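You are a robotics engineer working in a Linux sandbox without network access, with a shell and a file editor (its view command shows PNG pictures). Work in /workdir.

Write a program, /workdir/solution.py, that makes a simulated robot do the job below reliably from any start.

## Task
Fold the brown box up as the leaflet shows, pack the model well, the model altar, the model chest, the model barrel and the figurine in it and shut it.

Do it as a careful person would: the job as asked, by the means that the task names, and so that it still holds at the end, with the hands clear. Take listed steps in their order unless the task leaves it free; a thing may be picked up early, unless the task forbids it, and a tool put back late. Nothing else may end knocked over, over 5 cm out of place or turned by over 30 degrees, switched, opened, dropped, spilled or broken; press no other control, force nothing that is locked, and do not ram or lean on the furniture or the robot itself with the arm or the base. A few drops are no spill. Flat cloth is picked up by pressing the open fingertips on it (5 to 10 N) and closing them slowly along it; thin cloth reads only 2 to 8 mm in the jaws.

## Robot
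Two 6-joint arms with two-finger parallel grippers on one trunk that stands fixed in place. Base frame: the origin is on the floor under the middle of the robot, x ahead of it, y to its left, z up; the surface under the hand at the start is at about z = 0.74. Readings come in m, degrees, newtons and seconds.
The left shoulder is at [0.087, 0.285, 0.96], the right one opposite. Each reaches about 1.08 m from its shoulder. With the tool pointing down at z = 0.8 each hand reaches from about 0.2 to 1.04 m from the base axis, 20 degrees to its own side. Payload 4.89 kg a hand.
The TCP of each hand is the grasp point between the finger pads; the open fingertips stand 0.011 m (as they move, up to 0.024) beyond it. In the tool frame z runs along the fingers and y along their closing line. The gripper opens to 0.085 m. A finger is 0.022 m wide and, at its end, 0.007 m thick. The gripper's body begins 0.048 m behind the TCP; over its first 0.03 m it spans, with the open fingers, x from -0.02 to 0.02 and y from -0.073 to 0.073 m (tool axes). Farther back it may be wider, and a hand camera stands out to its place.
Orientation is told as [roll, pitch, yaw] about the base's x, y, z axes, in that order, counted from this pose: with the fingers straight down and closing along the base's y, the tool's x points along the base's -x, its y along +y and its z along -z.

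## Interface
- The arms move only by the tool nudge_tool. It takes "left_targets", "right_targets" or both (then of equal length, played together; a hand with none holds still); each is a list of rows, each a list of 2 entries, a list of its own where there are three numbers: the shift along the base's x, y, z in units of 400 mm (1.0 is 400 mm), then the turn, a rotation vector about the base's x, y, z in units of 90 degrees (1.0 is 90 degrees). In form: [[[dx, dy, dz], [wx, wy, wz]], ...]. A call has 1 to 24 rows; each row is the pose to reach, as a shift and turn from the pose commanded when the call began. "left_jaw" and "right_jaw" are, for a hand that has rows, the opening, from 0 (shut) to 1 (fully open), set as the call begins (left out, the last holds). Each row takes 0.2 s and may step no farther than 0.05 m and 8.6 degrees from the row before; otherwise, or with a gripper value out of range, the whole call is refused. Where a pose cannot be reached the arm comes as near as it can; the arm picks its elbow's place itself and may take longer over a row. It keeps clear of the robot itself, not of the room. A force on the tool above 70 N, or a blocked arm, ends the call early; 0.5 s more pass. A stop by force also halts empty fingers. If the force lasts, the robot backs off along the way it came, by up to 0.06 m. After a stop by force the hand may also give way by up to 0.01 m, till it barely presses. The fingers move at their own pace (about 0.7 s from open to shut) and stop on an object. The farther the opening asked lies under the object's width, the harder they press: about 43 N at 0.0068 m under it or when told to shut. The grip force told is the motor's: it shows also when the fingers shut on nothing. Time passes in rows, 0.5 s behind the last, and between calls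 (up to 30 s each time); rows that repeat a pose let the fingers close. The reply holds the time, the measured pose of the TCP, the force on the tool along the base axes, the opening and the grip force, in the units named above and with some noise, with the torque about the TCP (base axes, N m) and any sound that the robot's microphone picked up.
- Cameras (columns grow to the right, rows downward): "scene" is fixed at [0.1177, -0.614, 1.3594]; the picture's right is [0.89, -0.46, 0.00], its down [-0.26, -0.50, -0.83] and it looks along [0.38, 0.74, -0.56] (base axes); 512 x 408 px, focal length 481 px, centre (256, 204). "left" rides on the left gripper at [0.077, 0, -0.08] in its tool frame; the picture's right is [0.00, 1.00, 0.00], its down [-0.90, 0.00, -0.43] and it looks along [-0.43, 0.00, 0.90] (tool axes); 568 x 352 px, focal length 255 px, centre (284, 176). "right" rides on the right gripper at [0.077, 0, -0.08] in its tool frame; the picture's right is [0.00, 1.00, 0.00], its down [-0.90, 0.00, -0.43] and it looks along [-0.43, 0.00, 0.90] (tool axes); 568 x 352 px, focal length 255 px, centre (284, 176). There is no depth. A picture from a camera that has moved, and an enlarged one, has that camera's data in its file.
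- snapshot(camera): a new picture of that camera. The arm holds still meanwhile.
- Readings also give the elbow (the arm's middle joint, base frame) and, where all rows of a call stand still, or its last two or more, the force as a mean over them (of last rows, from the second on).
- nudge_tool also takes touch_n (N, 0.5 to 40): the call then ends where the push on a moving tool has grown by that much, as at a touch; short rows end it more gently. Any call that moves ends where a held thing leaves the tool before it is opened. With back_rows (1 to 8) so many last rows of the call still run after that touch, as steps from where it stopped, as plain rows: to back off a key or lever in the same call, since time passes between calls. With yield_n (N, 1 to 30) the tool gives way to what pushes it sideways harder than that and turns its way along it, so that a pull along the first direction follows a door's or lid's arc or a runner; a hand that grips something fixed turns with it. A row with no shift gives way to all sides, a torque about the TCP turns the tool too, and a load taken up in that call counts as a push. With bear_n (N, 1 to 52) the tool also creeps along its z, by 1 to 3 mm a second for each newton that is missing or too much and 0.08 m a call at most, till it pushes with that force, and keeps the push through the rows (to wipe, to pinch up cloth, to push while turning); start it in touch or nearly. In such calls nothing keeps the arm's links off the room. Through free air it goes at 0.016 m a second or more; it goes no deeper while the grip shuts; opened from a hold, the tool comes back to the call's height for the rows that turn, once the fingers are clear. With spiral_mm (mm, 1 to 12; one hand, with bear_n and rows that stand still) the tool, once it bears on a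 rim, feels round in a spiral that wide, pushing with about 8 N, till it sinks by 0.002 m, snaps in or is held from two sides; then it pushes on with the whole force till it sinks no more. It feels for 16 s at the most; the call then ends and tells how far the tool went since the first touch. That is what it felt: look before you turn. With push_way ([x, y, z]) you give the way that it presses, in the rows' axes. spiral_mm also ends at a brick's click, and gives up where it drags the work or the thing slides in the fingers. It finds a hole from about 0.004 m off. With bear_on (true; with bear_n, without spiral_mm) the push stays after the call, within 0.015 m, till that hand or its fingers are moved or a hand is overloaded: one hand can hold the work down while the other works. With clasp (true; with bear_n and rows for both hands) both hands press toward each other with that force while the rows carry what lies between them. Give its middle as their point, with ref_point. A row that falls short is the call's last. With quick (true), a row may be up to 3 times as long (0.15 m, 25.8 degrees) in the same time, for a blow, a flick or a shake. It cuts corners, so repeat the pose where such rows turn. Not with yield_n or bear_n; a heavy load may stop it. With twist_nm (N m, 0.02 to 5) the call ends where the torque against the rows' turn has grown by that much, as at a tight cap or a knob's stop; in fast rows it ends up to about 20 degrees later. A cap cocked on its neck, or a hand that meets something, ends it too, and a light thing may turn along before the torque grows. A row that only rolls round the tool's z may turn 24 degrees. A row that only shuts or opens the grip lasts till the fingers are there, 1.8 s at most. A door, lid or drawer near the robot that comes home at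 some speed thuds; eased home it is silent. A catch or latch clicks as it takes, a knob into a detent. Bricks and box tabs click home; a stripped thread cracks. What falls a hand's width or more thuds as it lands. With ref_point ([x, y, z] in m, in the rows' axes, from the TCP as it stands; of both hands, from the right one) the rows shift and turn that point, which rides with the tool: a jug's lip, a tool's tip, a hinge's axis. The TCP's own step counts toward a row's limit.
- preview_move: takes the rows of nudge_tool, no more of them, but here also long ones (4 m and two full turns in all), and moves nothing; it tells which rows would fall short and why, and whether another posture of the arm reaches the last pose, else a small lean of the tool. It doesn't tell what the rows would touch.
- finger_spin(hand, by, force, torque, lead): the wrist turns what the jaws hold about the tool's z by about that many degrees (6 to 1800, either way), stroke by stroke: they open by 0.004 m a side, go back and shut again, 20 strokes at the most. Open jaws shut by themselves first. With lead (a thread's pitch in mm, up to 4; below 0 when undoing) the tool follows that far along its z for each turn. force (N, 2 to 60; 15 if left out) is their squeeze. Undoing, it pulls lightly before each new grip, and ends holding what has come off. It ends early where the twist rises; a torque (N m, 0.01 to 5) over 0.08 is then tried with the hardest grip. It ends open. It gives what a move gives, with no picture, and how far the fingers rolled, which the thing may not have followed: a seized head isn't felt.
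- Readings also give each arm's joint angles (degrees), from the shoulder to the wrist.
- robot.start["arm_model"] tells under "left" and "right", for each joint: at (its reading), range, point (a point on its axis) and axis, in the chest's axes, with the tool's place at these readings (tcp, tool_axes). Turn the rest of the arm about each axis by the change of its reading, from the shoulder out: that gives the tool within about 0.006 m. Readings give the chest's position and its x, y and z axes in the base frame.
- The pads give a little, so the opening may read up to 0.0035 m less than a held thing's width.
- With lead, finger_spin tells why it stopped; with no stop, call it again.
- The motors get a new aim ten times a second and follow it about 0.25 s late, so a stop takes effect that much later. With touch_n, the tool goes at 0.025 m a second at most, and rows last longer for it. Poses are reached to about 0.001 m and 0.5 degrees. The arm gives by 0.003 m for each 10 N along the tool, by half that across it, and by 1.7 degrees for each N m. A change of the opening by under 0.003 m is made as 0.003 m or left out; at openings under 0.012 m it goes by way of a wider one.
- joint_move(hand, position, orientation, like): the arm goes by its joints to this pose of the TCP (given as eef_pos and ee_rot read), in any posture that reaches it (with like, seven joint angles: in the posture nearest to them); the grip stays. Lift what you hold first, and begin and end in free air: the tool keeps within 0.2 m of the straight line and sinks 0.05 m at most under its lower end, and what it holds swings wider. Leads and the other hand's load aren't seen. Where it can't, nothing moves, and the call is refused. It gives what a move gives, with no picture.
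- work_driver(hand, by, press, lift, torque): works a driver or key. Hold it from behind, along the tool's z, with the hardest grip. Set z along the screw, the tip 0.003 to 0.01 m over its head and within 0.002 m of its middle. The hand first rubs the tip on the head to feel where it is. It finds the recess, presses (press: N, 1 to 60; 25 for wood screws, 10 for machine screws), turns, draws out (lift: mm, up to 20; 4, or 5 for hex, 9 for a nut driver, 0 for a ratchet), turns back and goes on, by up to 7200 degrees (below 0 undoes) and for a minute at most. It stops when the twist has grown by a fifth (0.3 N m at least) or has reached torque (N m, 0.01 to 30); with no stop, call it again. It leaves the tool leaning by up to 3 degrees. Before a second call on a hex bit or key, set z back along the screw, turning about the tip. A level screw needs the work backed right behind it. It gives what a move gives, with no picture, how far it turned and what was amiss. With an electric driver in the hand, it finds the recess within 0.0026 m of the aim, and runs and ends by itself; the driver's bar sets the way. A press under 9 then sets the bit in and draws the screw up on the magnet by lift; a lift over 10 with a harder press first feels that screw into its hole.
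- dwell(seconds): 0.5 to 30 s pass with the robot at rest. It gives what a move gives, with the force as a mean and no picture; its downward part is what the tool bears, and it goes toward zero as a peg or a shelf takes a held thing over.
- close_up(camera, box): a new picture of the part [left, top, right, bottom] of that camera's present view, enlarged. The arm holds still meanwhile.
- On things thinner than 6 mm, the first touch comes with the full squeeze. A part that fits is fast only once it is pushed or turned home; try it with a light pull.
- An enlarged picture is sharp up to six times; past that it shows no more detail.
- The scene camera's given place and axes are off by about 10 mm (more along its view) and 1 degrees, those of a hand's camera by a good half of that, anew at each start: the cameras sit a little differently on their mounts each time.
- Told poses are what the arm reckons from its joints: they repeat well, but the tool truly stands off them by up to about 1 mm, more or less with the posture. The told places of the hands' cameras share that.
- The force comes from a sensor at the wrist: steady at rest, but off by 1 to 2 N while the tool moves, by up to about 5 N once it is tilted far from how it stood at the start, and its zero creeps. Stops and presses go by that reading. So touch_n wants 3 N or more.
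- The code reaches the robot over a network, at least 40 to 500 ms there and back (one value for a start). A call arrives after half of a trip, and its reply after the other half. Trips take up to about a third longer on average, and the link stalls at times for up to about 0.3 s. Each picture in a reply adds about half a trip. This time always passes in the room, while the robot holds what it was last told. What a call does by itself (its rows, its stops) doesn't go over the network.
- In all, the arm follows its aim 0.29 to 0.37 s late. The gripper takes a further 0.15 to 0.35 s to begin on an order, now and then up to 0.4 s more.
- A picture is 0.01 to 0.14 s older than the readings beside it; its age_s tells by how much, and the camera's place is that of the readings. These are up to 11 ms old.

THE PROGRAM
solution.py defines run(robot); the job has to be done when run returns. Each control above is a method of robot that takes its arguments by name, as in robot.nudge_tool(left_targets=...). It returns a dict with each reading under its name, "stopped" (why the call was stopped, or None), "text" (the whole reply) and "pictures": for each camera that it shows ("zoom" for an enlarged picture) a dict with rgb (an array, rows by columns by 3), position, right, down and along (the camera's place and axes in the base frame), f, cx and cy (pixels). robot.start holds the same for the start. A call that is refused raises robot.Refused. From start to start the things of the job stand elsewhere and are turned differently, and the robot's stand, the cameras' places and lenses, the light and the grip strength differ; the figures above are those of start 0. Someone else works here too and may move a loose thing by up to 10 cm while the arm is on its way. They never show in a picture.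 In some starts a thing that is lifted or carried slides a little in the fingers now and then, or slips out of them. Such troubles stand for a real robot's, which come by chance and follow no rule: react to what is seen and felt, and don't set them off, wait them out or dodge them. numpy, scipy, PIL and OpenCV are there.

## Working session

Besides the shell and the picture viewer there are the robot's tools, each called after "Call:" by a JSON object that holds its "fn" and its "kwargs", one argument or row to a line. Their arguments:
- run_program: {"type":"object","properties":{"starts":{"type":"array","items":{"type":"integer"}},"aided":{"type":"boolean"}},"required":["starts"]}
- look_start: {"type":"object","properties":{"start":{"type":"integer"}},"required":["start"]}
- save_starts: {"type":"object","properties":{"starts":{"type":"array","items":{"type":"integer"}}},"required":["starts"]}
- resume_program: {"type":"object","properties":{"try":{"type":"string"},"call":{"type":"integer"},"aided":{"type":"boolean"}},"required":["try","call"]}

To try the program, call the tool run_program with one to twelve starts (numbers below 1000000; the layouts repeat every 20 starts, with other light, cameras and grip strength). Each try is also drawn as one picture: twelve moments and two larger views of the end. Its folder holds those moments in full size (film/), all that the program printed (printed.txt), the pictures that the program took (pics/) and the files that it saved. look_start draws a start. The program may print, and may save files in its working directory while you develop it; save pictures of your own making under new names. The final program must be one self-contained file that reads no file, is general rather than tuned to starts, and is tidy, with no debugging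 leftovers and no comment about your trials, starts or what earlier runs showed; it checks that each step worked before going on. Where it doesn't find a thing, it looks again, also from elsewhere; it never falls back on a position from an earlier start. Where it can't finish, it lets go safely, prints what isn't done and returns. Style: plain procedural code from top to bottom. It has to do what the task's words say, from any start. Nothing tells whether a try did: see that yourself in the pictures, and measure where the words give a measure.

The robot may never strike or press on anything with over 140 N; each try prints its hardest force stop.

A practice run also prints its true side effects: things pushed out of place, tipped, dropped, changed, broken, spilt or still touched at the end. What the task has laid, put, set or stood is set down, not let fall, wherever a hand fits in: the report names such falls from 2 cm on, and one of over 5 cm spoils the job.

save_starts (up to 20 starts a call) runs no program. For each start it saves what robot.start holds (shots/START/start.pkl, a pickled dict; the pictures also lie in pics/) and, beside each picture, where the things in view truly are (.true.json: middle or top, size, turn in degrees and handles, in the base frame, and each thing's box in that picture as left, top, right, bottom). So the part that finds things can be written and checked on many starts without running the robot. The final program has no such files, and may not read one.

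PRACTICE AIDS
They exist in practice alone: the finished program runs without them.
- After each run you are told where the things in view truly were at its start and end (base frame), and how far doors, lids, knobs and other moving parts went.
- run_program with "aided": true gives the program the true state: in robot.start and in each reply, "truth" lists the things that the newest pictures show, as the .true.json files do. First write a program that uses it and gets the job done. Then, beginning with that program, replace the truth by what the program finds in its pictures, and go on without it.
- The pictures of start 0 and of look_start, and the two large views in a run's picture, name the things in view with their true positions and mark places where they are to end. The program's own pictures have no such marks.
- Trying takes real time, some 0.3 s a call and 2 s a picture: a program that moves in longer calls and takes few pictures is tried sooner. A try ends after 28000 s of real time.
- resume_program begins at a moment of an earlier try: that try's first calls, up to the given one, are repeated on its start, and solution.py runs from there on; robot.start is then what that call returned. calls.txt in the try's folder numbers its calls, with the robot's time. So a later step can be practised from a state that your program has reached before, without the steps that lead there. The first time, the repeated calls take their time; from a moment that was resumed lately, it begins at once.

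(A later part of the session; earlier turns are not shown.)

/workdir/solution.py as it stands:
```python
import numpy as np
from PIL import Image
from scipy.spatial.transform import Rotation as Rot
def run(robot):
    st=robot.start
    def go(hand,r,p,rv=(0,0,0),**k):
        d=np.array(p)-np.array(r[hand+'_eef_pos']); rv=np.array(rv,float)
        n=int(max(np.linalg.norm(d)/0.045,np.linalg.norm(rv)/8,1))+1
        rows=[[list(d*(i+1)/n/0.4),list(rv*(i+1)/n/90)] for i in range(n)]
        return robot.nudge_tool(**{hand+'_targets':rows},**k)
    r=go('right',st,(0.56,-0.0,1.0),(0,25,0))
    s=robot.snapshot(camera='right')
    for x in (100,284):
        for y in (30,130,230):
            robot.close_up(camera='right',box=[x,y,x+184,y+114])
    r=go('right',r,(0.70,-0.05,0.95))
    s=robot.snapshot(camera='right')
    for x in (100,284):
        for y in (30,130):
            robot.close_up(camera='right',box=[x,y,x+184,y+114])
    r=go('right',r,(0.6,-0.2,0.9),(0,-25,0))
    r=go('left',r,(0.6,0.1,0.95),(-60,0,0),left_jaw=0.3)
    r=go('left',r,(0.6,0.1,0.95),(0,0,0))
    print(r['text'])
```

Call:
{"fn": "run_program", "kwargs": {
  "starts": [15]
}}

```text
start 15: the program ran to its end; ended at 14 s after 17 calls; force stops 0; side effects: none; picture: runs/004_start15/film.png
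truly, at the start (base frame, m): brown box middle [0.607, -0.003, 0.741], turned -113.0 degrees; model well middle [0.632, -0.248, 0.749], turned -12.0 degrees; brown box inside top [0.608, -0.004, 0.742], turned -113.0 degrees; model altar middle [0.768, 0.135, 0.75], turned 102.0 degrees; model chest middle [0.494, -0.245, 0.751], turned 53.0 degrees; model barrel middle [0.63, 0.175, 0.752], turned 55.0 degrees; figurine middle [0.694, 0.178, 0.753], turned 172.0 degrees; crypt wall tile middle [0.565, -0.335, 0.771], turned -87.0 degrees; crypt corner tile middle [0.65, -0.335, 0.777], turned -86.0 degrees; model plank door middle [0.565, -0.425, 0.769], turned -90.0 degrees; brown box left side middle [0.645, 0.09, 0.741], turned to -0.0 degrees (shut 90.0, open 0.0); crypt corner tile middle [0.735, -0.335, 0.777], turned -84.0 degrees; brown box left front ear middle [0.565, 0.123, 0.741], turned to -0.0 degrees (shut 90.0, open 0.0); door holder middle [0.565, -0.425, 0.751], turned -90.0 degrees; brown box left back ear middle [0.723, 0.057, 0.741], turned to 0.0 degrees (shut 90.0, open 0.0); brown box right back ear middle [0.646, -0.128, 0.741], turned to 0.0 degrees (shut 90.0, open 0.0)
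truly, at the end (base frame, m): brown box middle [0.607, -0.003, 0.741], turned -113.0 degrees; model well middle [0.632, -0.248, 0.749], turned -12.0 degrees; brown box inside top [0.608, -0.004, 0.742], turned -113.0 degrees; model altar middle [0.768, 0.135, 0.75], turned 102.0 degrees; model chest middle [0.494, -0.245, 0.751], turned 53.0 degrees; model barrel middle [0.63, 0.175, 0.752], turned 55.0 degrees; figurine middle [0.694, 0.178, 0.753], turned 172.0 degrees; brown box right back ear middle [0.646, -0.128, 0.741], turned to 0.0 degrees (shut 90.0, open 0.0); brown box right side middle [0.568, -0.096, 0.741], turned to -0.0 degrees (shut 90.0, open 0.0); crypt corner tile middle [0.65, -0.335, 0.777], turned -86.0 degrees; crypt wall tile middle [0.565, -0.335, 0.771], turned -87.0 degrees; brown box right lid wing middle [0.727, -0.151, 0.741], turned to 0.0 degrees (shut 90.0, open 0.0); brown box left front ear middle [0.565, 0.123, 0.741], turned to -0.0 degrees (shut 90.0, open 0.0); brown box left side middle [0.645, 0.09, 0.741], turned to -0.0 degrees (shut 90.0, open 0.0); brown box front wall middle [0.528, 0.03, 0.741], turned to -0.0 degrees (shut 90.0, open 0.0); crypt corner tile middle [0.735, -0.335, 0.777], turned -84.0 degrees
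truly, parts that move: brown box left side turns from 90 (shut) to 0 (open) degrees: -0 at the start, -0 to -0 on the way, -0 at the end; brown box left front ear turns from 90 (shut) to 0 (open) degrees: -0 at the start, -0 to -0 on the way, -0 at the end; brown box left back ear turns from 90 (shut) to 0 (open) degrees: 0 at the start, 0 to 0 on the way, 0 at the end; brown box right back ear turns from 90 (shut) to 0 (open) degrees: 0 at the start, 0 to 0 on the way, 0 at the end; brown box front wall turns from 90 (shut) to 0 (open) degrees: -0 at the start, -0 to -0 on the way, -0 at the end; brown box wall top turns from 90 (shut) to 0 (open) degrees: -0 at the start, -0 to -0 on the way, -0 at the end; brown box inner wall turns from 90 (shut) to 0 (open) degrees: -0 at the start, -0 to -0 on the way, -0 at the end; brown box right front ear turns from 90 (shut) to 0 (open) degrees: -0 at the start, -0 to -0 on the way, -0 at the end
time: 13.6
left_eef_pos: [0.6, 0.0999, 0.9499]
left_ee_rot: [-59.9, 0.2, 0.2]
left_force: [-0.6, 1.7, -0.3]
left_moment: [-0.19, -0.01, 0.08]
left_opening: 0.0256
left_gripper_force: 0.0
left_joint angles: [-2.5, 21.7, 0.0, 113.2, 130.7, 30.1, -4.6]
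left_elbow: [0.2168, 0.42, 1.3551]
right_eef_pos: [0.6002, -0.2, 0.8997]
right_ee_rot: [-0.1, 0.1, -0.2]
right_force: [0.5, -0.3, 0.2]
right_moment: [0.07, 0.05, 0.02]
right_opening: 0.0851
right_gripper_force: 0.0
right_joint angles: [8.9, 19.6, 0.0, 104.3, 123.8, 90.0, 9.1]
right_elbow: [0.1999, -0.3911, 1.3598]
left joints allow a turn about the tool's z of: [170.0, -180.0]
chest position: [0.0001, -0.0, 0.9601]
chest axes: [[1.0, 0.0, 0.0], [0.0, 1.0, 0.0], [0.0, 0.0, 1.0]]
```

```bash
cd /workdir; cat > /tmp/ortho.py <<'E'
import json,glob,numpy as np,cv2
def load(f):
    j=json.load(open(f[:-4]+'.json')); j['rgb']=cv2.imread(f); return j
def ortho(p,c,yaw,res=0.00033,z=0.7418,xr=(-.15,.15),yr=(-.19,.29)):
    a=np.radians(yaw); X,Y=np.meshgrid(np.arange(xr[0],xr[1],res),np.arange(yr[1],yr[0],-res))
    P=np.stack([c[0]+X*np.cos(a)-Y*np.sin(a),c[1]+X*np.sin(a)+Y*np.cos(a),0*X+z],-1)-p['position']
    d=P@np.array(p['along']); u=p['f']*(P@np.array(p['right']))/d+p['cx']-.5; v=p['f']*(P@np.array(p['down']))/d+p['cy']-.5
    return cv2.remap(p['rgb'],u.astype('f4'),v.astype('f4'),cv2.INTER_LINEAR)
if __name__=='__main__':
    fs=sorted(glob.glob('runs/004_start15/pics/*zoom.png'))
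    out=None
    for f in fs[6:]+fs[:6]:
        o=ortho(load(f),(0.607,-0.003),-113)
        if out is None: out=o
        else:
            m=cv2.erode((o.sum(-1)>0).astype('u1'),np.ones((5,5)))>0; out[m]=o[m]
    cv2.imwrite('/tmp/ortho.png',out); print(out.shape)
E
python3 /tmp/ortho.py
```

```text
(1455, 910, 3)
```

View /tmp/ortho.png

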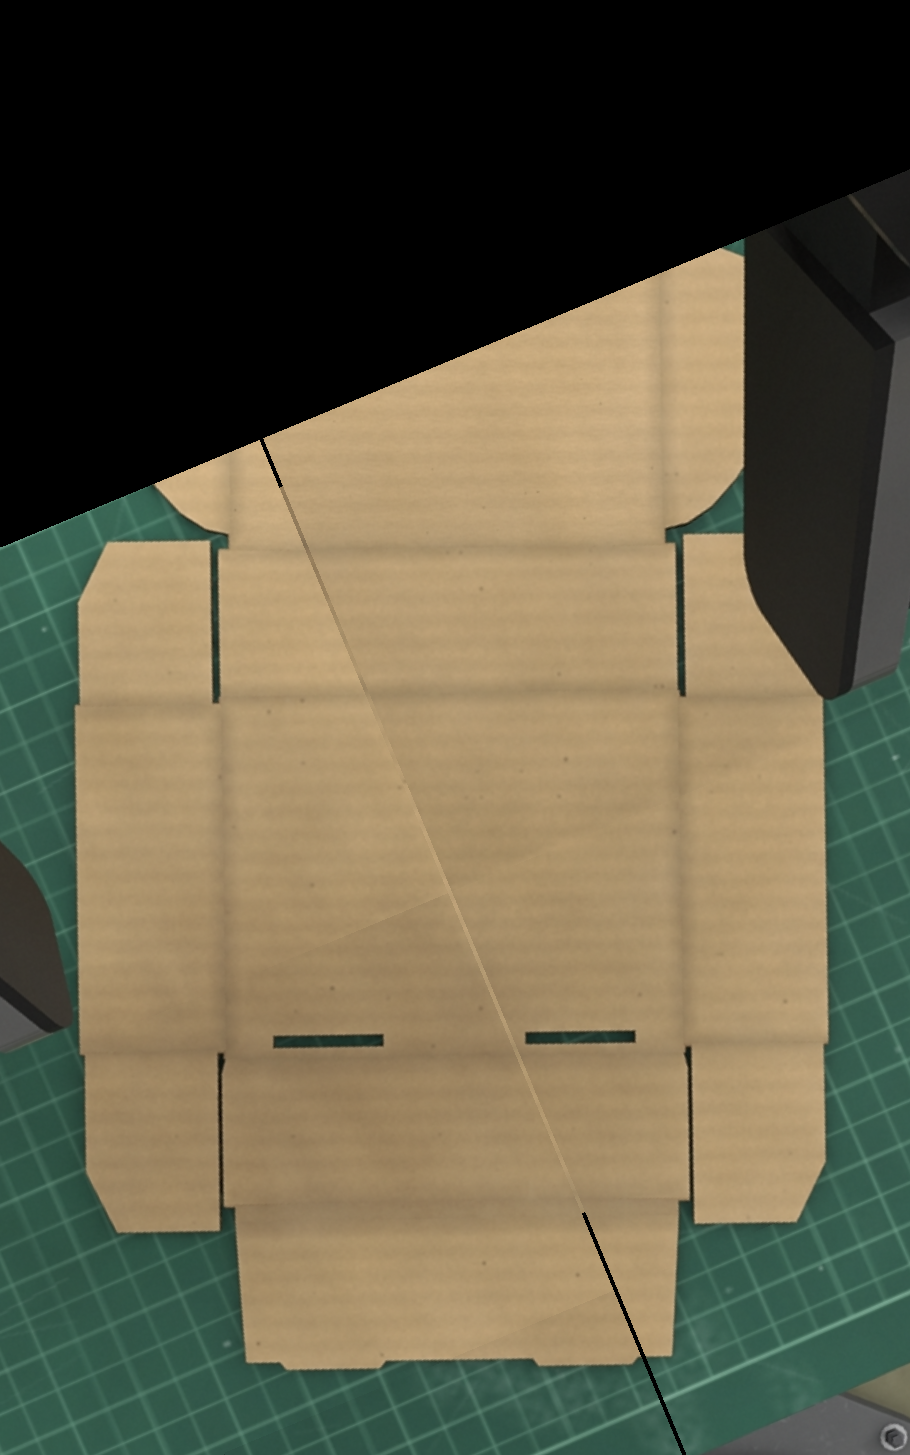

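View /workdir/runs/004_start15/film.png

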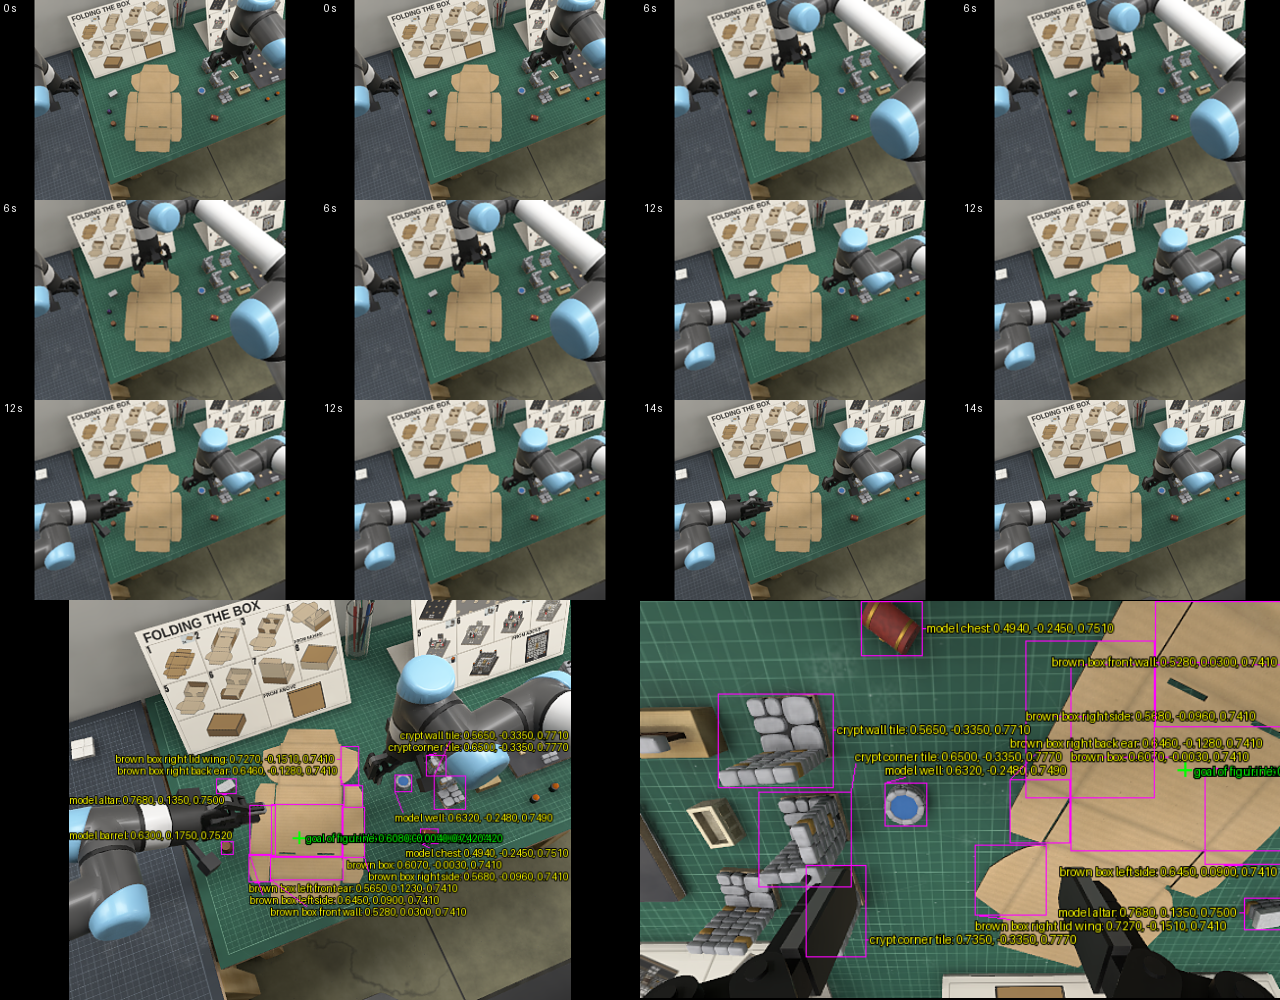

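```bash
mkdir -p /workdir/dev; cd /workdir; cat > dev/lib0.py <<'E'
import numpy as np, cv2, time
from scipy.spatial.transform import Rotation as Rot
np.set_printoptions(precision=1,suppress=True,linewidth=200)
R0=np.diag([-1.,1.,-1.])
S={}
HANDS=('left','right')
TIP=0.024
def rv(v): return Rot.from_rotvec(np.radians(np.asarray(v,float))).as_matrix()
def unit(v): v=np.asarray(v,float); return v/np.linalg.norm(v)
def measured(h):
    r=S['r']; return np.array(r[h+'_eef_pos']), Rot.from_euler('xyz',r[h+'_ee_rot'],degrees=True).as_matrix()@R0
def init(robot):
    S['robot']=robot; S['r']=robot.start; S['cmd']={h:measured(h) for h in HANDS}; S['t0']=time.time()
def force(h): return np.array(S['r'][h+'_force'])
def between(a,b,t):
    return a[0]+(b[0]-a[0])*t, Rot.from_rotvec(Rot.from_matrix(b[1]@a[1].T).as_rotvec()*t).as_matrix()@a[1]
def span(a,b): return np.linalg.norm(b[0]-a[0]), np.degrees(Rot.from_matrix(b[1]@a[1].T).magnitude())
def move(paths,step=0.04,turn=8.0,jaw=None,**opt):
    paths={h:([p] if isinstance(p,tuple) else list(p)) for h,p in paths.items()}
    n=max(len(p) for p in paths.values())
    rows={h:[] for h in paths}; last={h:S['cmd'][h] for h in paths}
    for i in range(n):
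        nxt={h:p[min(i,len(p)-1)] for h,p in paths.items()}
        k=max(1,*[int(np.ceil(max(span(last[h],nxt[h])[0]/step,span(last[h],nxt[h])[1]/turn)-1e-6)) for h in paths])
        for h in paths: rows[h]+=[between(last[h],nxt[h],(j+1)/k) for j in range(k)]
        last=nxt
    n=len(next(iter(rows.values())))
    for i in range(0,n,24):
        a=dict(opt)
        for h in paths:
            p0,Q0=S['cmd'][h]
            a[h+'_targets']=[[((p-p0)/0.4).tolist(),(Rot.from_matrix(Q@Q0.T).as_rotvec()/(np.pi/2)).tolist()] for p,Q in rows[h][i:i+24]]
            if jaw and h in jaw: a[h+'_jaw']=float(jaw[h])
        r=S['r']=S['robot'].nudge_tool(**a)
        for h in paths: S['cmd'][h]=rows[h][i:i+24][-1]
        extra=[l for l in r['text'].split('\n') if not any(l.startswith(k) for k in ('time','left_','right_','chest','left joints','right joints'))]
        if extra: print('   >>',extra)
        if r['stopped'] or 'bear_n' in opt:
            for h in paths: S['cmd'][h]=measured(h)
            if r['stopped']: return r['stopped']
    return None
def truth(r=None): return {t['name'].replace('brown box ',''):t for t in (r or S['r'])['truth']}
def angles(r=None): return {n:t['now'] for n,t in truth(r).items() if 'now' in t}
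def set_box(c,yaw): S['c']=np.array([c[0],c[1],0.74]); S['B']=rv([0,0,yaw])
def W(p): return S['c']+S['B']@(np.asarray(p,float)/1000)
def inbox(p): return S['B'].T@(np.asarray(p)-S['c'])*1000
def frame(z,x):
    z=unit(z); x=np.asarray(x,float); x=unit(x-z*(x@z)); return np.column_stack([x,np.cross(z,x),z])
def pose(tip,z,x,off=(0,0,24)):
    Q=S['B']@frame(z,x); return W(tip)-Q@(np.asarray(off,float)/1000),Q
def tip(h,off=(0,0,24)):
    p,Q=measured(h); return inbox(p+Q@(np.asarray(off,float)/1000))
def shifted(h,d): p,Q=S['cmd'][h]; return p+S['B']@(np.asarray(d,float)/1000),Q
def rep(tag,h=None):
    s=tag+' t=%.1f '%S['r']['time']
    for k in ([h] if h else HANDS): s+=f" {k[0]} tip{tip(k)} F{S['B'].T@force(k)}"
    if 'truth' in S['r']: s+=' '+' '.join(f"{''.join(w[0] for w in n.split())}:{a:.0f}" for n,a in sorted(angles().items()) if abs(a)>0.5)
    print(s)
def project(pic,P):
    d=np.asarray(P,float)-pic['position']; z=d@np.array(pic['along'])
    return np.stack([pic['f']*(d@np.array(pic['right']))/z+pic['cx'],pic['f']*(d@np.array(pic['down']))/z+pic['cy']],-1)
def zoom(p=(0,0,20),r=0.16):
    pic=S['robot'].start['pictures']['scene'] if 'scene' not in S else S['scene']
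    u,v=project(pic,W(p)); w=pic['f']*r/np.linalg.norm(W(p)-pic['position'])
    x=S['robot'].close_up(camera='scene',box=[int(max(0,u-w)),int(max(0,v-.8*w)),int(min(512,u+w)),int(min(408,v+.8*w))])
    if 'truth' in x: S['r']['truth']=x['truth']
    return x
E
cat > dev/e1.py <<'E'
def run(robot):
    init(robot)
    b=truth()['brown box']; set_box(b['centre'],b['yaw'])
    t=np.radians(25)
    hold=lambda z: pose((10,0,z),(-np.sin(t),0,-np.cos(t)),(1,0,0))
    L=lambda x,z: pose((x,0,z),(0,0,-1),(-1,0,0),off=(-11,0,24))
    move({'left':L(-131,120),'right':hold(120)},jaw={'left':0,'right':0})
    move({'left':L(-131,12),'right':hold(12)})
    rep('above')
    print(move({'right':hold(-8)},step=0.002,touch_n=4)); rep('touch R')
    print(S['r']['text'])
    move({'right':shifted('right',(0,0,-4))}); rep('press R')
    print(move({'left':L(-131,-8)},step=0.002,touch_n=3)); rep('touch L')
    for i in range(5):
        move({'left':[shifted('left',(0,0,0.4))]*3}); rep('up','left')
        if abs(force('left')[2])<1: break
    zoom((-100,0,10),0.1)
    z0=tip('left')[2]
    print(move({'left':shifted('left',(12,0,0))},step=0.001,touch_n=4)); rep('edge')
    x0=tip('left',(-11,0,24))[0]; print('x0',x0)
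    p0=S['cmd']['left']
    def arc(a,c=1.0): 
        a=np.radians(a); return p0[0]+S['B']@np.array([48.8-(48.8-c)*np.cos(a),0,(48.8-c)*np.sin(a)])/1000,p0[1]
    for a in (0,4,8,15,22,30,40,50,60):
        move({'left':[arc(a)]*3},step=0.002); rep('arc %d'%a)
        if a in (15,60): zoom((-100,0,10),0.1)
    move({'left':shifted('left',(-30,0,0))},step=0.005); zoom((-100,0,10),0.1); rep('released')
    print(time.time()-S['t0'])
E
cat dev/lib0.py dev/e1.py > solution.py
```

```text
(no output)
```

Call:
{"fn": "run_program", "kwargs": {
  "starts": [17],
  "aided": true
}}

```text
start 17: the program ran to its end; ended at 33 s after 21 calls; force stops 0; side effects: post box is still touched; picture: runs/005_start17/film.png
truly, at the start (base frame, m): brown box middle [0.527, 0.038, 0.741], turned -101.0 degrees; model well middle [0.613, -0.151, 0.749], turned -42.0 degrees; brown box inside top [0.528, 0.038, 0.742], turned -101.0 degrees; model altar middle [0.442, 0.309, 0.75], turned -3.0 degrees; model chest middle [0.477, -0.158, 0.751], turned 64.0 degrees; model barrel middle [0.642, 0.289, 0.752], turned 79.0 degrees; figurine middle [0.748, 0.255, 0.753], turned 106.0 degrees; crypt wall tile middle [0.515, -0.235, 0.771], turned -87.0 degrees; crypt corner tile middle [0.6, -0.235, 0.777], turned -86.0 degrees; model plank door middle [0.515, -0.325, 0.769], turned -90.0 degrees; crypt corner tile middle [0.685, -0.235, 0.777], turned -84.0 degrees; door holder middle [0.515, -0.325, 0.751], turned -90.0 degrees; brown box right back ear middle [0.591, -0.076, 0.741], turned to 0.0 degrees (shut 90.0, open 0.0); brown box right side middle [0.508, -0.061, 0.741], turned to -0.0 degrees (shut 90.0, open 0.0); model tomb middle [0.6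, -0.325, 0.749], turned -82.0 degrees; brown box right front ear middle [0.423, -0.044, 0.741], turned to -0.0 degrees (shut 90.0, open 0.0)
truly, at the end (base frame, m): brown box middle [0.526, 0.032, 0.741], turned -100.0 degrees; brown box inside top [0.527, 0.031, 0.742], turned -100.0 degrees; model altar middle [0.442, 0.309, 0.75], turned -3.0 degrees; model chest middle [0.477, -0.158, 0.751], turned 64.0 degrees; model barrel middle [0.642, 0.289, 0.752], turned 79.0 degrees; figurine middle [0.748, 0.255, 0.753], turned 106.0 degrees; brown box left side middle [0.544, 0.131, 0.742], turned to 1.0 degrees (shut 90.0, open 0.0); brown box front wall middle [0.442, 0.047, 0.741], turned to -0.0 degrees (shut 90.0, open 0.0); brown box back wall middle [0.61, 0.016, 0.741], turned to 0.0 degrees (shut 90.0, open 0.0); brown box right side middle [0.508, -0.067, 0.741], turned to 0.0 degrees (shut 90.0, open 0.0); brown box left back ear middle [0.627, 0.115, 0.742], turned to 0.0 degrees (shut 90.0, open 0.0); brown box wall top middle [0.416, 0.052, 0.741], turned to -0.0 degrees (shut 90.0, open 0.0); brown box left front ear middle [0.459, 0.146, 0.742], turned to 0.0 degrees (shut 90.0, open 0.0); brown box right back ear middle [0.591, -0.082, 0.741], turned to 0.0 degrees (shut 90.0, open 0.0); brown box right front ear middle [0.422, -0.051, 0.741], turned to 0.0 degrees (shut 90.0, open 0.0); brown box inner wall middle [0.389, 0.057, 0.741], turned to -0.0 degrees (shut 90.0, open 0.0)
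truly, parts that move: brown box right back ear turns from 90 (shut) to 0 (open) degrees: 0 at the start, 0 to 0 on the way, 0 at the end; brown box right side turns from 90 (shut) to 0 (open) degrees: -0 at the start, -0 to -0 on the way, 0 at the end; brown box right front ear turns from 90 (shut) to 0 (open) degrees: -0 at the start, -0 to -0 on the way, 0 at the end; brown box left side turns from 90 (shut) to 0 (open) degrees: -0 at the start, -0 to 1.1 on the way, 1 at the end; brown box front wall turns from 90 (shut) to 0 (open) degrees: -0 at the start, -0 to -0 on the way, -0 at the end; brown box back wall turns from 90 (shut) to 0 (open) degrees: -0 at the start, -0 to -0 on the way, 0 at the end; brown box left back ear turns from 90 (shut) to 0 (open) degrees: 0 at the start, 0 to 0 on the way, 0 at the end; brown box left front ear turns from 90 (shut) to 0 (open) degrees: -0 at the start, -0 to -0 on the way, 0 at the end
eft_joint angles: [12.1, 28.3, 0.0, 115.3, 143.7, 90.0, -88.9]
left_elbow: [0.2559, 0.3709, 1.334]
right_eef_pos: [0.5232, 0.0185, 0.7691]
right_ee_rot: [-0.2, -25.0, 79.1]
right_force: [-0.2, 0.3, 0.9]
right_moment: [-0.06, -0.03, 0.02]
right_opening: 0.0
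right_gripper_force: 19.1
right_joint angles: [23.4, 36.1, 0.0, 114.2, 165.3, 69.6, -53.0]
right_elbow: [0.2869, -0.314, 1.3029]
right joints allow a turn about the tool's z of: [220.0, -120.0]
chest position: [0.0, -0.0, 0.9599]
chest axes: [[1.0, 0.0, 0.0], [0.0, 1.0, 0.0], [0.0, 0.0, 1.0]]
stopped in row 5 (right hand): the force on the tool changed by as much as was asked; the commanded pose now lies on the row's line, as far along as the tool got
press R t=7.2  l tip[-141.7   -0.4   12.5] F[ 0.3 -0.3  0.3] r tip[ 9.7 -0.1  7.1] F[ 0.6 -2.2  9.2] 
   >> ["stopped in row 8 (left hand): the force on the tool changed by as much as was asked; the commanded pose now lies on the row's line, as far along as the tool got"]
stopped in row 8 (left hand): the force on the tool changed by as much as was asked; the commanded pose now lies on the row's line, as far along as the tool got
touch L t=9.6  l tip[-141.8   -0.2   -0.3] F[ 0.4 -0.1  0.6] r tip[9.7 0.1 7.4] F[-0.4 -0.2  1.4] 
up t=10.9  l tip[-141.8   -0.1   -0.3] F[ 0.3 -0.3  0.5] 
None
edge t=14.3  l tip[-129.7   -0.3    0.3] F[-1.3  0.3  0.2] r tip[ 9.8 -0.   7.3] F[ 0.3 -0.9  1.6] 
x0 -118.73412355795773
arc 0 t=15.6  l tip[-128.9    0.     0.3] F[-1.4  0.2  0.4] r tip[ 9.8 -0.   7.3] F[ 0.2 -1.   1.3] 
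arc 4 t=17.2  l tip[-128.8   -0.2    3.4] F[0.3 0.1 0.5] r tip[ 9.8 -0.   7.3] F[-0.3 -0.6  1.3] ls:1
arc 8 t=18.8  l tip[-128.9   -0.1    6.4] F[0.3 0.2 0.2] r tip[ 9.8 -0.   7.4] F[-0.1 -0.7  1.3] ls:1
arc 15 t=20.5  l tip[-127.6    0.4   11.8] F[-0.1 -0.2 -0.1] r tip[ 9.8 -0.   7.4] F[-0.1 -0.6  1.2] ls:1
arc 22 t=22.5  l tip[-125.7    0.    17.7] F[ 0.4  0.1 -0.3] r tip[ 9.8 -0.   7.4] F[ 0.1 -0.6  1.8] ls:1
arc 30 t=24.4  l tip[-122.    -0.6   24. ] F[ 0.1 -0.3 -0.3] r tip[ 9.8 -0.   7.4] F[-0.2 -0.5  1.3] ls:1
arc 40 t=26.6  l tip[-117.6   -0.2   30.7] F[ 0.2 -0.6 -0.4] r tip[ 9.8 -0.   7.4] F[-0.2 -0.6  1.4] ls:1
arc 50 t=28.7  l tip[-111.4   -0.2   36.4] F[ 0.4 -0.2 -0.1] r tip[ 9.8 -0.   7.4] F[-0.3 -0.5  1.8] ls:1
arc 60 t=30.9  l tip[-105.    -0.    41.6] F[-0.  -0.5 -0.4] r tip[ 9.8 -0.   7.4] F[-0.4 -0.9  1.1] ls:1
released t=33.0  l tip[-134.6   -0.4   41.6] F[ 0.4 -0.2 -0.1] r tip[ 9.8 -0.   7.4] F[-0.2 -0.4  1.6] ls:1
17.007413625717163
```

```bash
cd /workdir; python3 - <<'E'
s=open('dev/e1.py').read()
s=s.replace("""    print(S['r']['text'])
    move({'right':shifted('right',(0,0,-4))}); rep('press R')
""","""    move({'right':[shifted('right',(0,0,0))]*6},bear_n=20,bear_on=True); rep('press R')
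""").replace("print(move(","(move(")
open('dev/e1.py','w').write(s)
s=open('dev/lib0.py').read()
s=s.replace("if extra: print('   >>',extra)","if extra: print('   >>',[e[:110] for e in extra if 'as much as was asked' not in e])")
open('dev/lib0.py','w').write(s)
E
cat dev/lib0.py dev/e1.py > solution.py
cat > dev/mont.py <<'E'
import sys,glob
from PIL import Image
# mont.py rundir pattern [cols] [from] [to] [scale]
d=sorted(glob.glob('/workdir/runs/*'))[-1] if sys.argv[1]=='last' else glob.glob('/workdir/runs/'+sys.argv[1]+'*')[0]
fs=sorted(glob.glob(d+'/pics/*'+sys.argv[2]+'.png')); fs=[f for f in fs if '/000_' not in f]
c=int(sys.argv[3]) if len(sys.argv)>3 else 3
if len(sys.argv)>5: fs=fs[int(sys.argv[4]):int(sys.argv[5])]
sc=float(sys.argv[6]) if len(sys.argv)>6 else 1
from PIL import ImageDraw
ims=[Image.open(f).convert('RGB') for f in fs]
w=int(max(i.size[0] for i in ims)*sc); h=int(max(i.size[1] for i in ims)*sc)
M=Image.new('RGB',(w*min(c,len(ims)),h*((len(ims)+c-1)//c)))
for k,(i,f) in enumerate(zip(ims,fs)):
    i=i.resize((int(i.size[0]*sc),int(i.size[1]*sc)),Image.LANCZOS); ImageDraw.Draw(i).text((3,3),f.split('/')[-1][:-4],fill=(255,255,0)); M.paste(i,((k%c)*w,(k//c)*h))
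M.save('/tmp/m.png'); print(d,len(fs),M.size)
E
```

```text
(no output)
```

Call:
{"fn": "run_program", "kwargs": {
  "starts": [17],
  "aided": true
}}

```text
start 17: the program ran to its end; ended at 34 s after 21 calls; force stops 0; side effects: post box is still touched; picture: runs/006_start17/film.png
truly, at the start (base frame, m): brown box middle [0.527, 0.038, 0.741], turned -101.0 degrees; model well middle [0.613, -0.151, 0.749], turned -42.0 degrees; brown box inside top [0.528, 0.038, 0.742], turned -101.0 degrees; model altar middle [0.442, 0.309, 0.75], turned -3.0 degrees; model chest middle [0.477, -0.158, 0.751], turned 64.0 degrees; model barrel middle [0.642, 0.289, 0.752], turned 79.0 degrees; figurine middle [0.748, 0.255, 0.753], turned 106.0 degrees; crypt wall tile middle [0.515, -0.235, 0.771], turned -87.0 degrees; crypt corner tile middle [0.6, -0.235, 0.777], turned -86.0 degrees; model plank door middle [0.515, -0.325, 0.769], turned -90.0 degrees; crypt corner tile middle [0.685, -0.235, 0.777], turned -84.0 degrees; door holder middle [0.515, -0.325, 0.751], turned -90.0 degrees; brown box right back ear middle [0.591, -0.076, 0.741], turned to 0.0 degrees (shut 90.0, open 0.0); brown box right side middle [0.508, -0.061, 0.741], turned to -0.0 degrees (shut 90.0, open 0.0); model tomb middle [0.6, -0.325, 0.749], turned -82.0 degrees; brown box right front ear middle [0.423, -0.044, 0.741], turned to -0.0 degrees (shut 90.0, open 0.0)
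truly, at the end (base frame, m): brown box middle [0.528, 0.04, 0.741], turned -101.0 degrees; brown box inside top [0.53, 0.04, 0.742], turned -101.0 degrees; model altar middle [0.442, 0.309, 0.75], turned -3.0 degrees; model chest middle [0.477, -0.158, 0.751], turned 64.0 degrees; model barrel middle [0.642, 0.289, 0.752], turned 79.0 degrees; figurine middle [0.748, 0.255, 0.753], turned 106.0 degrees; brown box left side middle [0.547, 0.139, 0.741], turned to 0.6 degrees (shut 90.0, open 0.0); brown box right side middle [0.51, -0.058, 0.741], turned to 0.1 degrees (shut 90.0, open 0.0); brown box back wall middle [0.612, 0.025, 0.741], turned to 0.1 degrees (shut 90.0, open 0.0); brown box front wall middle [0.445, 0.056, 0.741], turned to 0.1 degrees (shut 90.0, open 0.0); brown box left back ear middle [0.63, 0.123, 0.741], turned to 0.1 degrees (shut 90.0, open 0.0); brown box left front ear middle [0.462, 0.155, 0.742], turned to -0.0 degrees (shut 90.0, open 0.0); brown box wall top middle [0.418, 0.061, 0.741], turned to -0.0 degrees (shut 90.0, open 0.0); brown box right back ear middle [0.593, -0.074, 0.741], turned to 0.1 degrees (shut 90.0, open 0.0); brown box right front ear middle [0.424, -0.042, 0.741], turned to -0.0 degrees (shut 90.0, open 0.0); brown box inner wall middle [0.392, 0.066, 0.741], turned to -0.0 degrees (shut 90.0, open 0.0)
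truly, parts that move: brown box right back ear turns from 90 (shut) to 0 (open) degrees: 0 at the start, 0 to 0.1 on the way, 0.1 at the end; brown box right side turns from 90 (shut) to 0 (open) degrees: -0 at the start, -0 to 0.1 on the way, 0.1 at the end; brown box right front ear turns from 90 (shut) to 0 (open) degrees: -0 at the start, -0 to -0 on the way, -0 at the end; brown box left side turns from 90 (shut) to 0 (open) degrees: -0 at the start, -0 to 4.1 on the way, 0.6 at the end; brown box back wall turns from 90 (shut) to 0 (open) degrees: -0 at the start, -0 to 0.1 on the way, 0.1 at the end; brown box front wall turns from 90 (shut) to 0 (open) degrees: -0 at the start, -0 to 0.1 on the way, 0.1 at the end; brown box left back ear turns from 90 (shut) to 0 (open) degrees: 0 at the start, 0 to 0.1 on the way, 0.1 at the end; brown box left front ear turns from 90 (shut) to 0 (open) degrees: -0 at the start, -0 to -0 on the way, -0 at the end
above t=4.8  l tip[-142.     0.1   12.2] F[ 0.4 -0.4  0.5] r tip[ 9.8 -0.6 12.1] F[-0.2 -0.7  0.4] 
   >> []
touch R t=6.5  l tip[-142.1   -0.    12.3] F[-0.1 -0.3  0.6] r tip[9.8 0.1 7.3] F[-0.3 -0.6  0.5] 
press R t=8.4  l tip[-141.9   -0.3   12.6] F[-0.1 -0.2  0.6] r tip[8.1 0.9 6.8] F[ 6.7 -3.2 18.7] 
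   >> []
touch L t=10.8  l tip[-141.7   -0.4   -0.2] F[-0.5  0.   0.2] r tip[7.9 1.  6.8] F[ 6.3 -2.9 18.4] 
up t=12.2  l tip[-141.8   -0.3    0. ] F[-0.4 -0.1  0.3] 
   >> []
edge t=14.7  l tip[-137.    -0.3    0.3] F[-1.1  1.1  0.4] r tip[7.8 1.1 6.8] F[ 5.3 -2.8 18.4] ls:1
x0 -125.99363288916102
arc 0 t=16.0  l tip[-137.    -0.5    0.4] F[-3.9  0.8  0.4] r tip[7.7 1.  6.8] F[ 5.8 -2.9 18.5] ls:1
arc 4 t=17.6  l tip[-136.9   -0.2    3.6] F[-4.   0.6 -0.2] r tip[7.7 1.  6.8] F[ 5.7 -3.  18.7] ls:4
arc 8 t=19.1  l tip[-135.6   -0.3    6.6] F[ 0.3 -0.   0. ] r tip[7.7 1.1 6.8] F[ 5.3 -2.8 18.3] ls:1
arc 15 t=20.8  l tip[-134.4   -0.1   12.3] F[ 0.4 -0.4  0.4] r tip[7.6 1.1 6.8] F[ 5.4 -2.6 18.5] ls:1
arc 22 t=22.8  l tip[-132.1   -0.    18.1] F[ 0.1 -0.3 -0.2] r tip[7.6 1.2 6.9] F[ 5.2 -2.5 18.6] ls:1
arc 30 t=24.8  l tip[-129.6    0.2   24. ] F[-0.2  0.3  0.2] r tip[7.5 1.1 6.9] F[ 4.8 -2.8 18.5] ls:1
arc 40 t=26.9  l tip[-125.    -0.3   30.6] F[ 0.3 -0.3  0.3] r tip[7.4 1.  6.8] F[ 6.7 -3.3 18.6] ls:1
arc 50 t=29.1  l tip[-118.3   -0.1   36.5] F[-0.2 -0.5  0.6] r tip[7.2 1.  6.8] F[ 6.4 -3.  18.7] ls:1
arc 60 t=31.2  l tip[-112.     0.1   41.4] F[-0.3 -0.1  0.1] r tip[7.1 1.  6.8] F[ 6.2 -2.7 18.6] ls:1
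released t=33.4  l tip[-141.6   -0.6   41.7] F[ 0.4 -0.5 -0.2] r tip[7.  1.1 6.8] F[ 5.9 -2.4 18.8] ls:1
17.255685091018677
```

```bash
cd /workdir; python3 dev/mont.py last zoom 2
```

```text
/workdir/runs/006_start17 4 (1024, 816)
```

View /tmp/m.png

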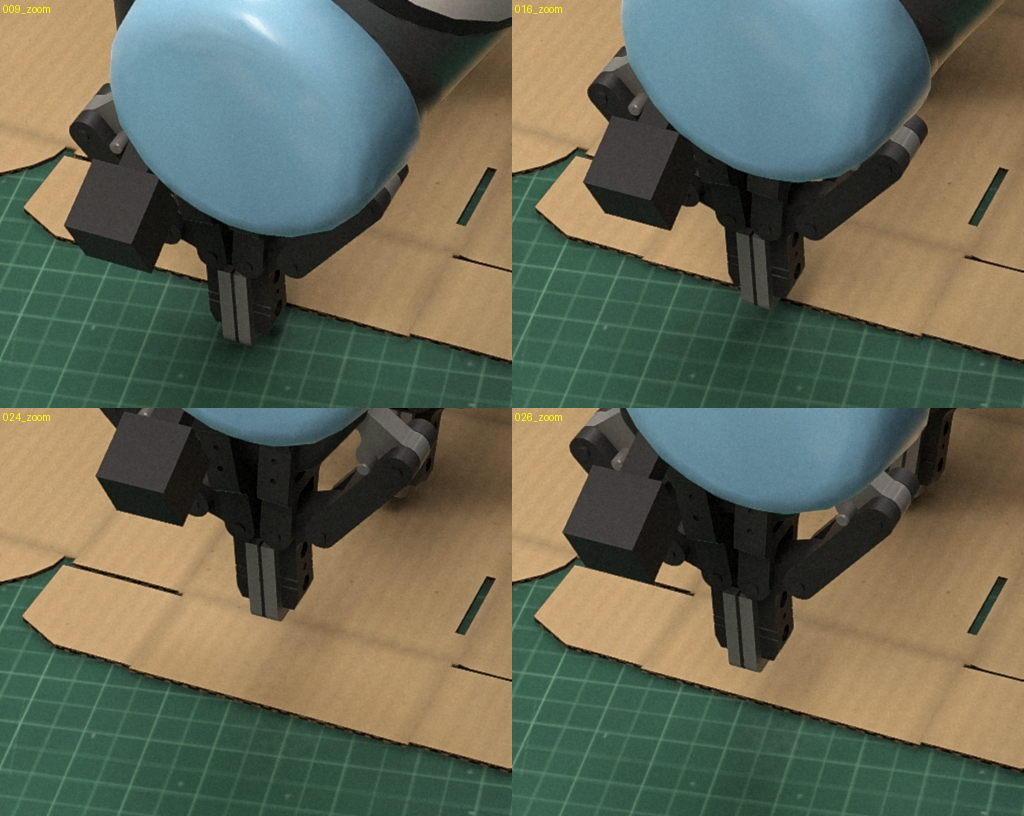

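```bash
cd /workdir; cat > dev/e2.py <<'E'
def run(robot):
    init(robot)
    b=truth()['brown box']; set_box(b['centre'],b['yaw'])
    t=np.radians(25)
    hold=lambda z: pose((20,0,z),(-np.sin(t),0,-np.cos(t)),(1,0,0))
    def L(x,z,tilt=0):
        a=np.radians(tilt); return pose((x,0,z),(np.sin(a),0,-np.cos(a)),(-1,0,0),off=(-11,0,24))
    move({'left':L(-131,120),'right':hold(120)},jaw={'left':0,'right':0})
    move({'left':L(-131,12),'right':hold(12)})
    move({'right':hold(-8)},step=0.002,touch_n=4)
    move({'right':[shifted('right',(0,0,0))]*6},bear_n=25,bear_on=True); rep('press R')
    zoom((-100,0,10),0.1)
    for c,tilt0,tilt1,zz in ((1.5,0,0,-0.6),(3,0,0,-0.6),(1.5,0,20,-0.6),(3,0,20,-0.6),(2,-5,-5,-0.6),(2,2,2,0.2)):
        print('variant',c,tilt0,tilt1,zz)
        move({'left':L(-135,8,tilt0)}); move({'left':[L(-131,zz,tilt0)]*2},step=0.005); rep('down','left')
        move({'left':L(-118,zz,tilt0)},step=0.001,touch_n=3); x0=tip('left',(-11,0,24))[0]; rep('edge %.1f'%x0,'left')
        def arc(a):
            r=np.radians(a); return L(x0+48.8-(48.8-c)*np.cos(r),zz+(48.8-c)*np.sin(r),tilt0+(tilt1-tilt0)*min(1,a/20))
        for aa in ([0,0],[2,4,6],[8,10,12],[15,18,21],[25,30,35]):
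            move({'left':[arc(a) for a in aa]}); rep('arc %d'%aa[-1],'left')
            if aa[-1]>5 and angles()['left side']<aa[-1]-8: break
        else:
            move({'left':shifted('left',(-30,0,0))}); rep('released','left')
            if angles()['left side']>2:
                move({'left':L(-140,60)}); move({'left':L(-105,60)}); move({'left':L(-105,2)},step=0.01); move({'left':L(-105,30)}); rep('flattened','left')
    print(time.time()-S['t0'])
E
cat dev/lib0.py dev/e2.py > solution.py; sed -i 's/        if extra: print(.*/        extra=[e[:110] for e in extra if "as much as was asked" not in e]\n        if extra: print("   >>",extra)/' dev/lib0.py;  cat dev/lib0.py dev/e2.py > solution.py
```

```text
(no output)
```

Call:
{"fn": "run_program", "kwargs": {
  "starts": [17],
  "aided": true
}}

```text
start 17: the program ran to its end; ended at 80 s after 60 calls; force stops 0; side effects: post box is still touched; picture: runs/007_start17/film.png
truly, at the start (base frame, m): brown box middle [0.527, 0.038, 0.741], turned -101.0 degrees; model well middle [0.613, -0.151, 0.749], turned -42.0 degrees; brown box inside top [0.528, 0.038, 0.742], turned -101.0 degrees; model altar middle [0.442, 0.309, 0.75], turned -3.0 degrees; model chest middle [0.477, -0.158, 0.751], turned 64.0 degrees; model barrel middle [0.642, 0.289, 0.752], turned 79.0 degrees; figurine middle [0.748, 0.255, 0.753], turned 106.0 degrees; crypt wall tile middle [0.515, -0.235, 0.771], turned -87.0 degrees; crypt corner tile middle [0.6, -0.235, 0.777], turned -86.0 degrees; model plank door middle [0.515, -0.325, 0.769], turned -90.0 degrees; crypt corner tile middle [0.685, -0.235, 0.777], turned -84.0 degrees; door holder middle [0.515, -0.325, 0.751], turned -90.0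 degrees; brown box right back ear middle [0.591, -0.076, 0.741], turned to 0.0 degrees (shut 90.0, open 0.0); brown box right side middle [0.508, -0.061, 0.741], turned to -0.0 degrees (shut 90.0, open 0.0); model tomb middle [0.6, -0.325, 0.749], turned -82.0 degrees; brown box right front ear middle [0.423, -0.044, 0.741], turned to -0.0 degrees (shut 90.0, open 0.0)
truly, at the end (base frame, m): brown box middle [0.529, 0.042, 0.741], turned -101.0 degrees; brown box inside top [0.53, 0.042, 0.742], turned -101.0 degrees; model altar middle [0.442, 0.309, 0.75], turned -3.0 degrees; model chest middle [0.477, -0.158, 0.751], turned 64.0 degrees; model barrel middle [0.642, 0.289, 0.752], turned 79.0 degrees; figurine middle [0.748, 0.255, 0.753], turned 106.0 degrees; brown box left side middle [0.548, 0.14, 0.745], turned to 7.8 degrees (shut 90.0, open 0.0); brown box right side middle [0.51, -0.057, 0.741], turned to 0.1 degrees (shut 90.0, open 0.0); brown box back wall middle [0.612, 0.026, 0.741], turned to 0.1 degrees (shut 90.0, open 0.0); brown box front wall middle [0.445, 0.058, 0.741], turned to 0.0 degrees (shut 90.0, open 0.0); brown box left back ear middle [0.63, 0.124, 0.745], turned to 0.2 degrees (shut 90.0, open 0.0); brown box left front ear middle [0.462, 0.157, 0.745], turned to 0.1 degrees (shut 90.0, open 0.0); brown box right back ear middle [0.593, -0.073, 0.741], turned to 0.1 degrees (shut 90.0, open 0.0); brown box right front ear middle [0.425, -0.04, 0.741], turned to 0.0 degrees (shut 90.0, open 0.0); brown box wall top middle [0.419, 0.063, 0.741], turned to -0.0 degrees (shut 90.0, open 0.0); brown box inner wall middle [0.392, 0.068, 0.741], turned to -0.0 degrees (shut 90.0, open 0.0)
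truly, parts that move: brown box right back ear turns from 90 (shut) to 0 (open) degrees: 0 at the start, 0 to 0.1 on the way, 0.1 at the end; brown box right side turns from 90 (shut) to 0 (open) degrees: -0 at the start, -0 to 0.1 on the way, 0.1 at the end; brown box right front ear turns from 90 (shut) to 0 (open) degrees: -0 at the start, -0 to -0 on the way, 0 at the end; brown box left side turns from 90 (shut) to 0 (open) degrees: -0 at the start, -0 to 33.6 on the way, 7.8 at the end; brown box back wall turns from 90 (shut) to 0 (open) degrees: -0 at the start, -0 to 0.1 on the way, 0.1 at the end; brown box front wall turns from 90 (shut) to 0 (open) degrees: -0 at the start, -0 to -0 on the way, 0 at the end; brown box left back ear turns from 90 (shut) to 0 (open) degrees: 0 at the start, 0 to 0.2 on the way, 0.2 at the end; brown box left front ear turns from 90 (shut) to 0 (open) degrees: -0 at the start, -0 to 0.1 on the way, 0.1 at the end
.6  l tip[-141.8    0.7   -0.5] F[-0.1 -1.2  2.6] ls:3
edge -129.2 t=23.1  l tip[-140.2    0.9   -0.1] F[ 1.4 -0.6  2.6] ls:3
arc 0 t=24.2  l tip[-138.2   -0.4   -0.1] F[-2.   0.8  2.6] ls:3
arc 6 t=25.5  l tip[-137.7   -0.4    2.7] F[-3.2  0.9  0. ] ls:7
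arc 12 t=26.9  l tip[-137.    -0.9    7. ] F[-2.8  1.1 -0.8] ls:12
arc 21 t=28.2  l tip[-135.3   -1.2   13.9] F[-3.9  0.8 -1.5] ls:20
arc 35 t=29.6  l tip[-130.4   -1.2   24.5] F[-5.9  0.5  0.9] ls:34
released t=30.5  l tip[-159.1   -0.1   24.9] F[-0.   0.2  0. ] ls:11
flattened t=35.5  l tip[-115.8   -0.4   28.6] F[-0.4 -0.4  0. ] ls:8
variant 1.5 0 20 -0.6
down t=37.8  l tip[-142.7    0.    -0.1] F[-1.6  0.8  3.8] ls:8
edge -129.1 t=39.3  l tip[-140.1   -0.7   -0.4] F[ 0.2 -0.6  2.1] ls:8
arc 0 t=40.4  l tip[-140.    -0.4   -0.4] F[-2.  -3.7  6. ] ls:8
arc 6 t=41.8  l tip[-139.     0.1    2.4] F[ 0.1  0.1 -0.2] ls:8
arc 12 t=43.1  l tip[-137.8    0.9    6.1] F[-0.  -0.4 -0.4] ls:8
arc 21 t=44.5  l tip[-135.7    0.2   12. ] F[ 0.7 -0.2 -0.8] ls:11
variant 3 0 20 -0.6
down t=47.2  l tip[-143.     0.5   -0.2] F[-1.5 -2.   4.5] ls:11
edge -131.0 t=48.5  l tip[-142.     0.4   -0.2] F[1.  0.1 2.7] ls:11
arc 0 t=49.6  l tip[-141.2    0.3   -0.2] F[-3.7  0.1  5. ] ls:11
arc 6 t=51.0  l tip[-139.3   -0.2    2.1] F[-0.2 -0.4  0. ] ls:11
arc 12 t=52.3  l tip[-138.9    0.1    5.9] F[ 0.9 -0.  -0.2] ls:11
arc 21 t=53.6  l tip[-135.8   -0.6   10.8] F[ 0.3 -0.  -0.8] ls:11
variant 2 -5 -5 -0.6
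down t=56.5  l tip[-142.5   -0.6    0.7] F[-0.4 -2.   4.3] ls:11
edge -130.7 t=57.7  l tip[-141.7   -0.3    0.9] F[1.2 0.4 2.7] ls:11
arc 0 t=58.9  l tip[-141.9   -0.4    0.9] F[-3.3 -1.6  5.7] ls:11
arc 6 t=60.2  l tip[-140.1    0.2    3.1] F[-0.  -0.5  0.4] ls:11
arc 12 t=61.6  l tip[-139.3    1.1    8.4] F[-0.1 -0.2  0.6] ls:11
arc 21 t=62.9  l tip[-137.6    0.2   15.7] F[ 0.2 -0.6  0.2] ls:11
variant 2 2 2 0.2
down t=65.2  l tip[-143.4    0.6    0.1] F[-3.1 -0.8  5. ] ls:11
edge -129.8 t=66.8  l tip[-140.8    0.3    0. ] F[ 1.4 -1.3  2.5] ls:11
arc 0 t=68.0  l tip[-140.8    0.3   -0.1] F[-3.8  0.5  7. ] ls:11
arc 6 t=69.3  l tip[-138.6   -0.4    2.3] F[ 0.4 -0.5 -0.4] ls:11
arc 12 t=70.7  l tip[-138.1    0.4    7.3] F[-1.   0.5  0. ] ls:12
arc 21 t=72.0  l tip[-136.4    0.    14.4] F[-1.8 -1.  -0.4] ls:20
arc 35 t=73.3  l tip[-131.7   -0.1   24.3] F[-4.5  0.1 -0.3] ls:33
released t=74.5  l tip[-160.2   -0.3   24.7] F[ 0.6 -0.8  0.3] ls:11
flattened t=80.1  l tip[-116.5    0.5   27.1] F[-0.3 -0.3  0.5] ls:8
41.51135587692261
```

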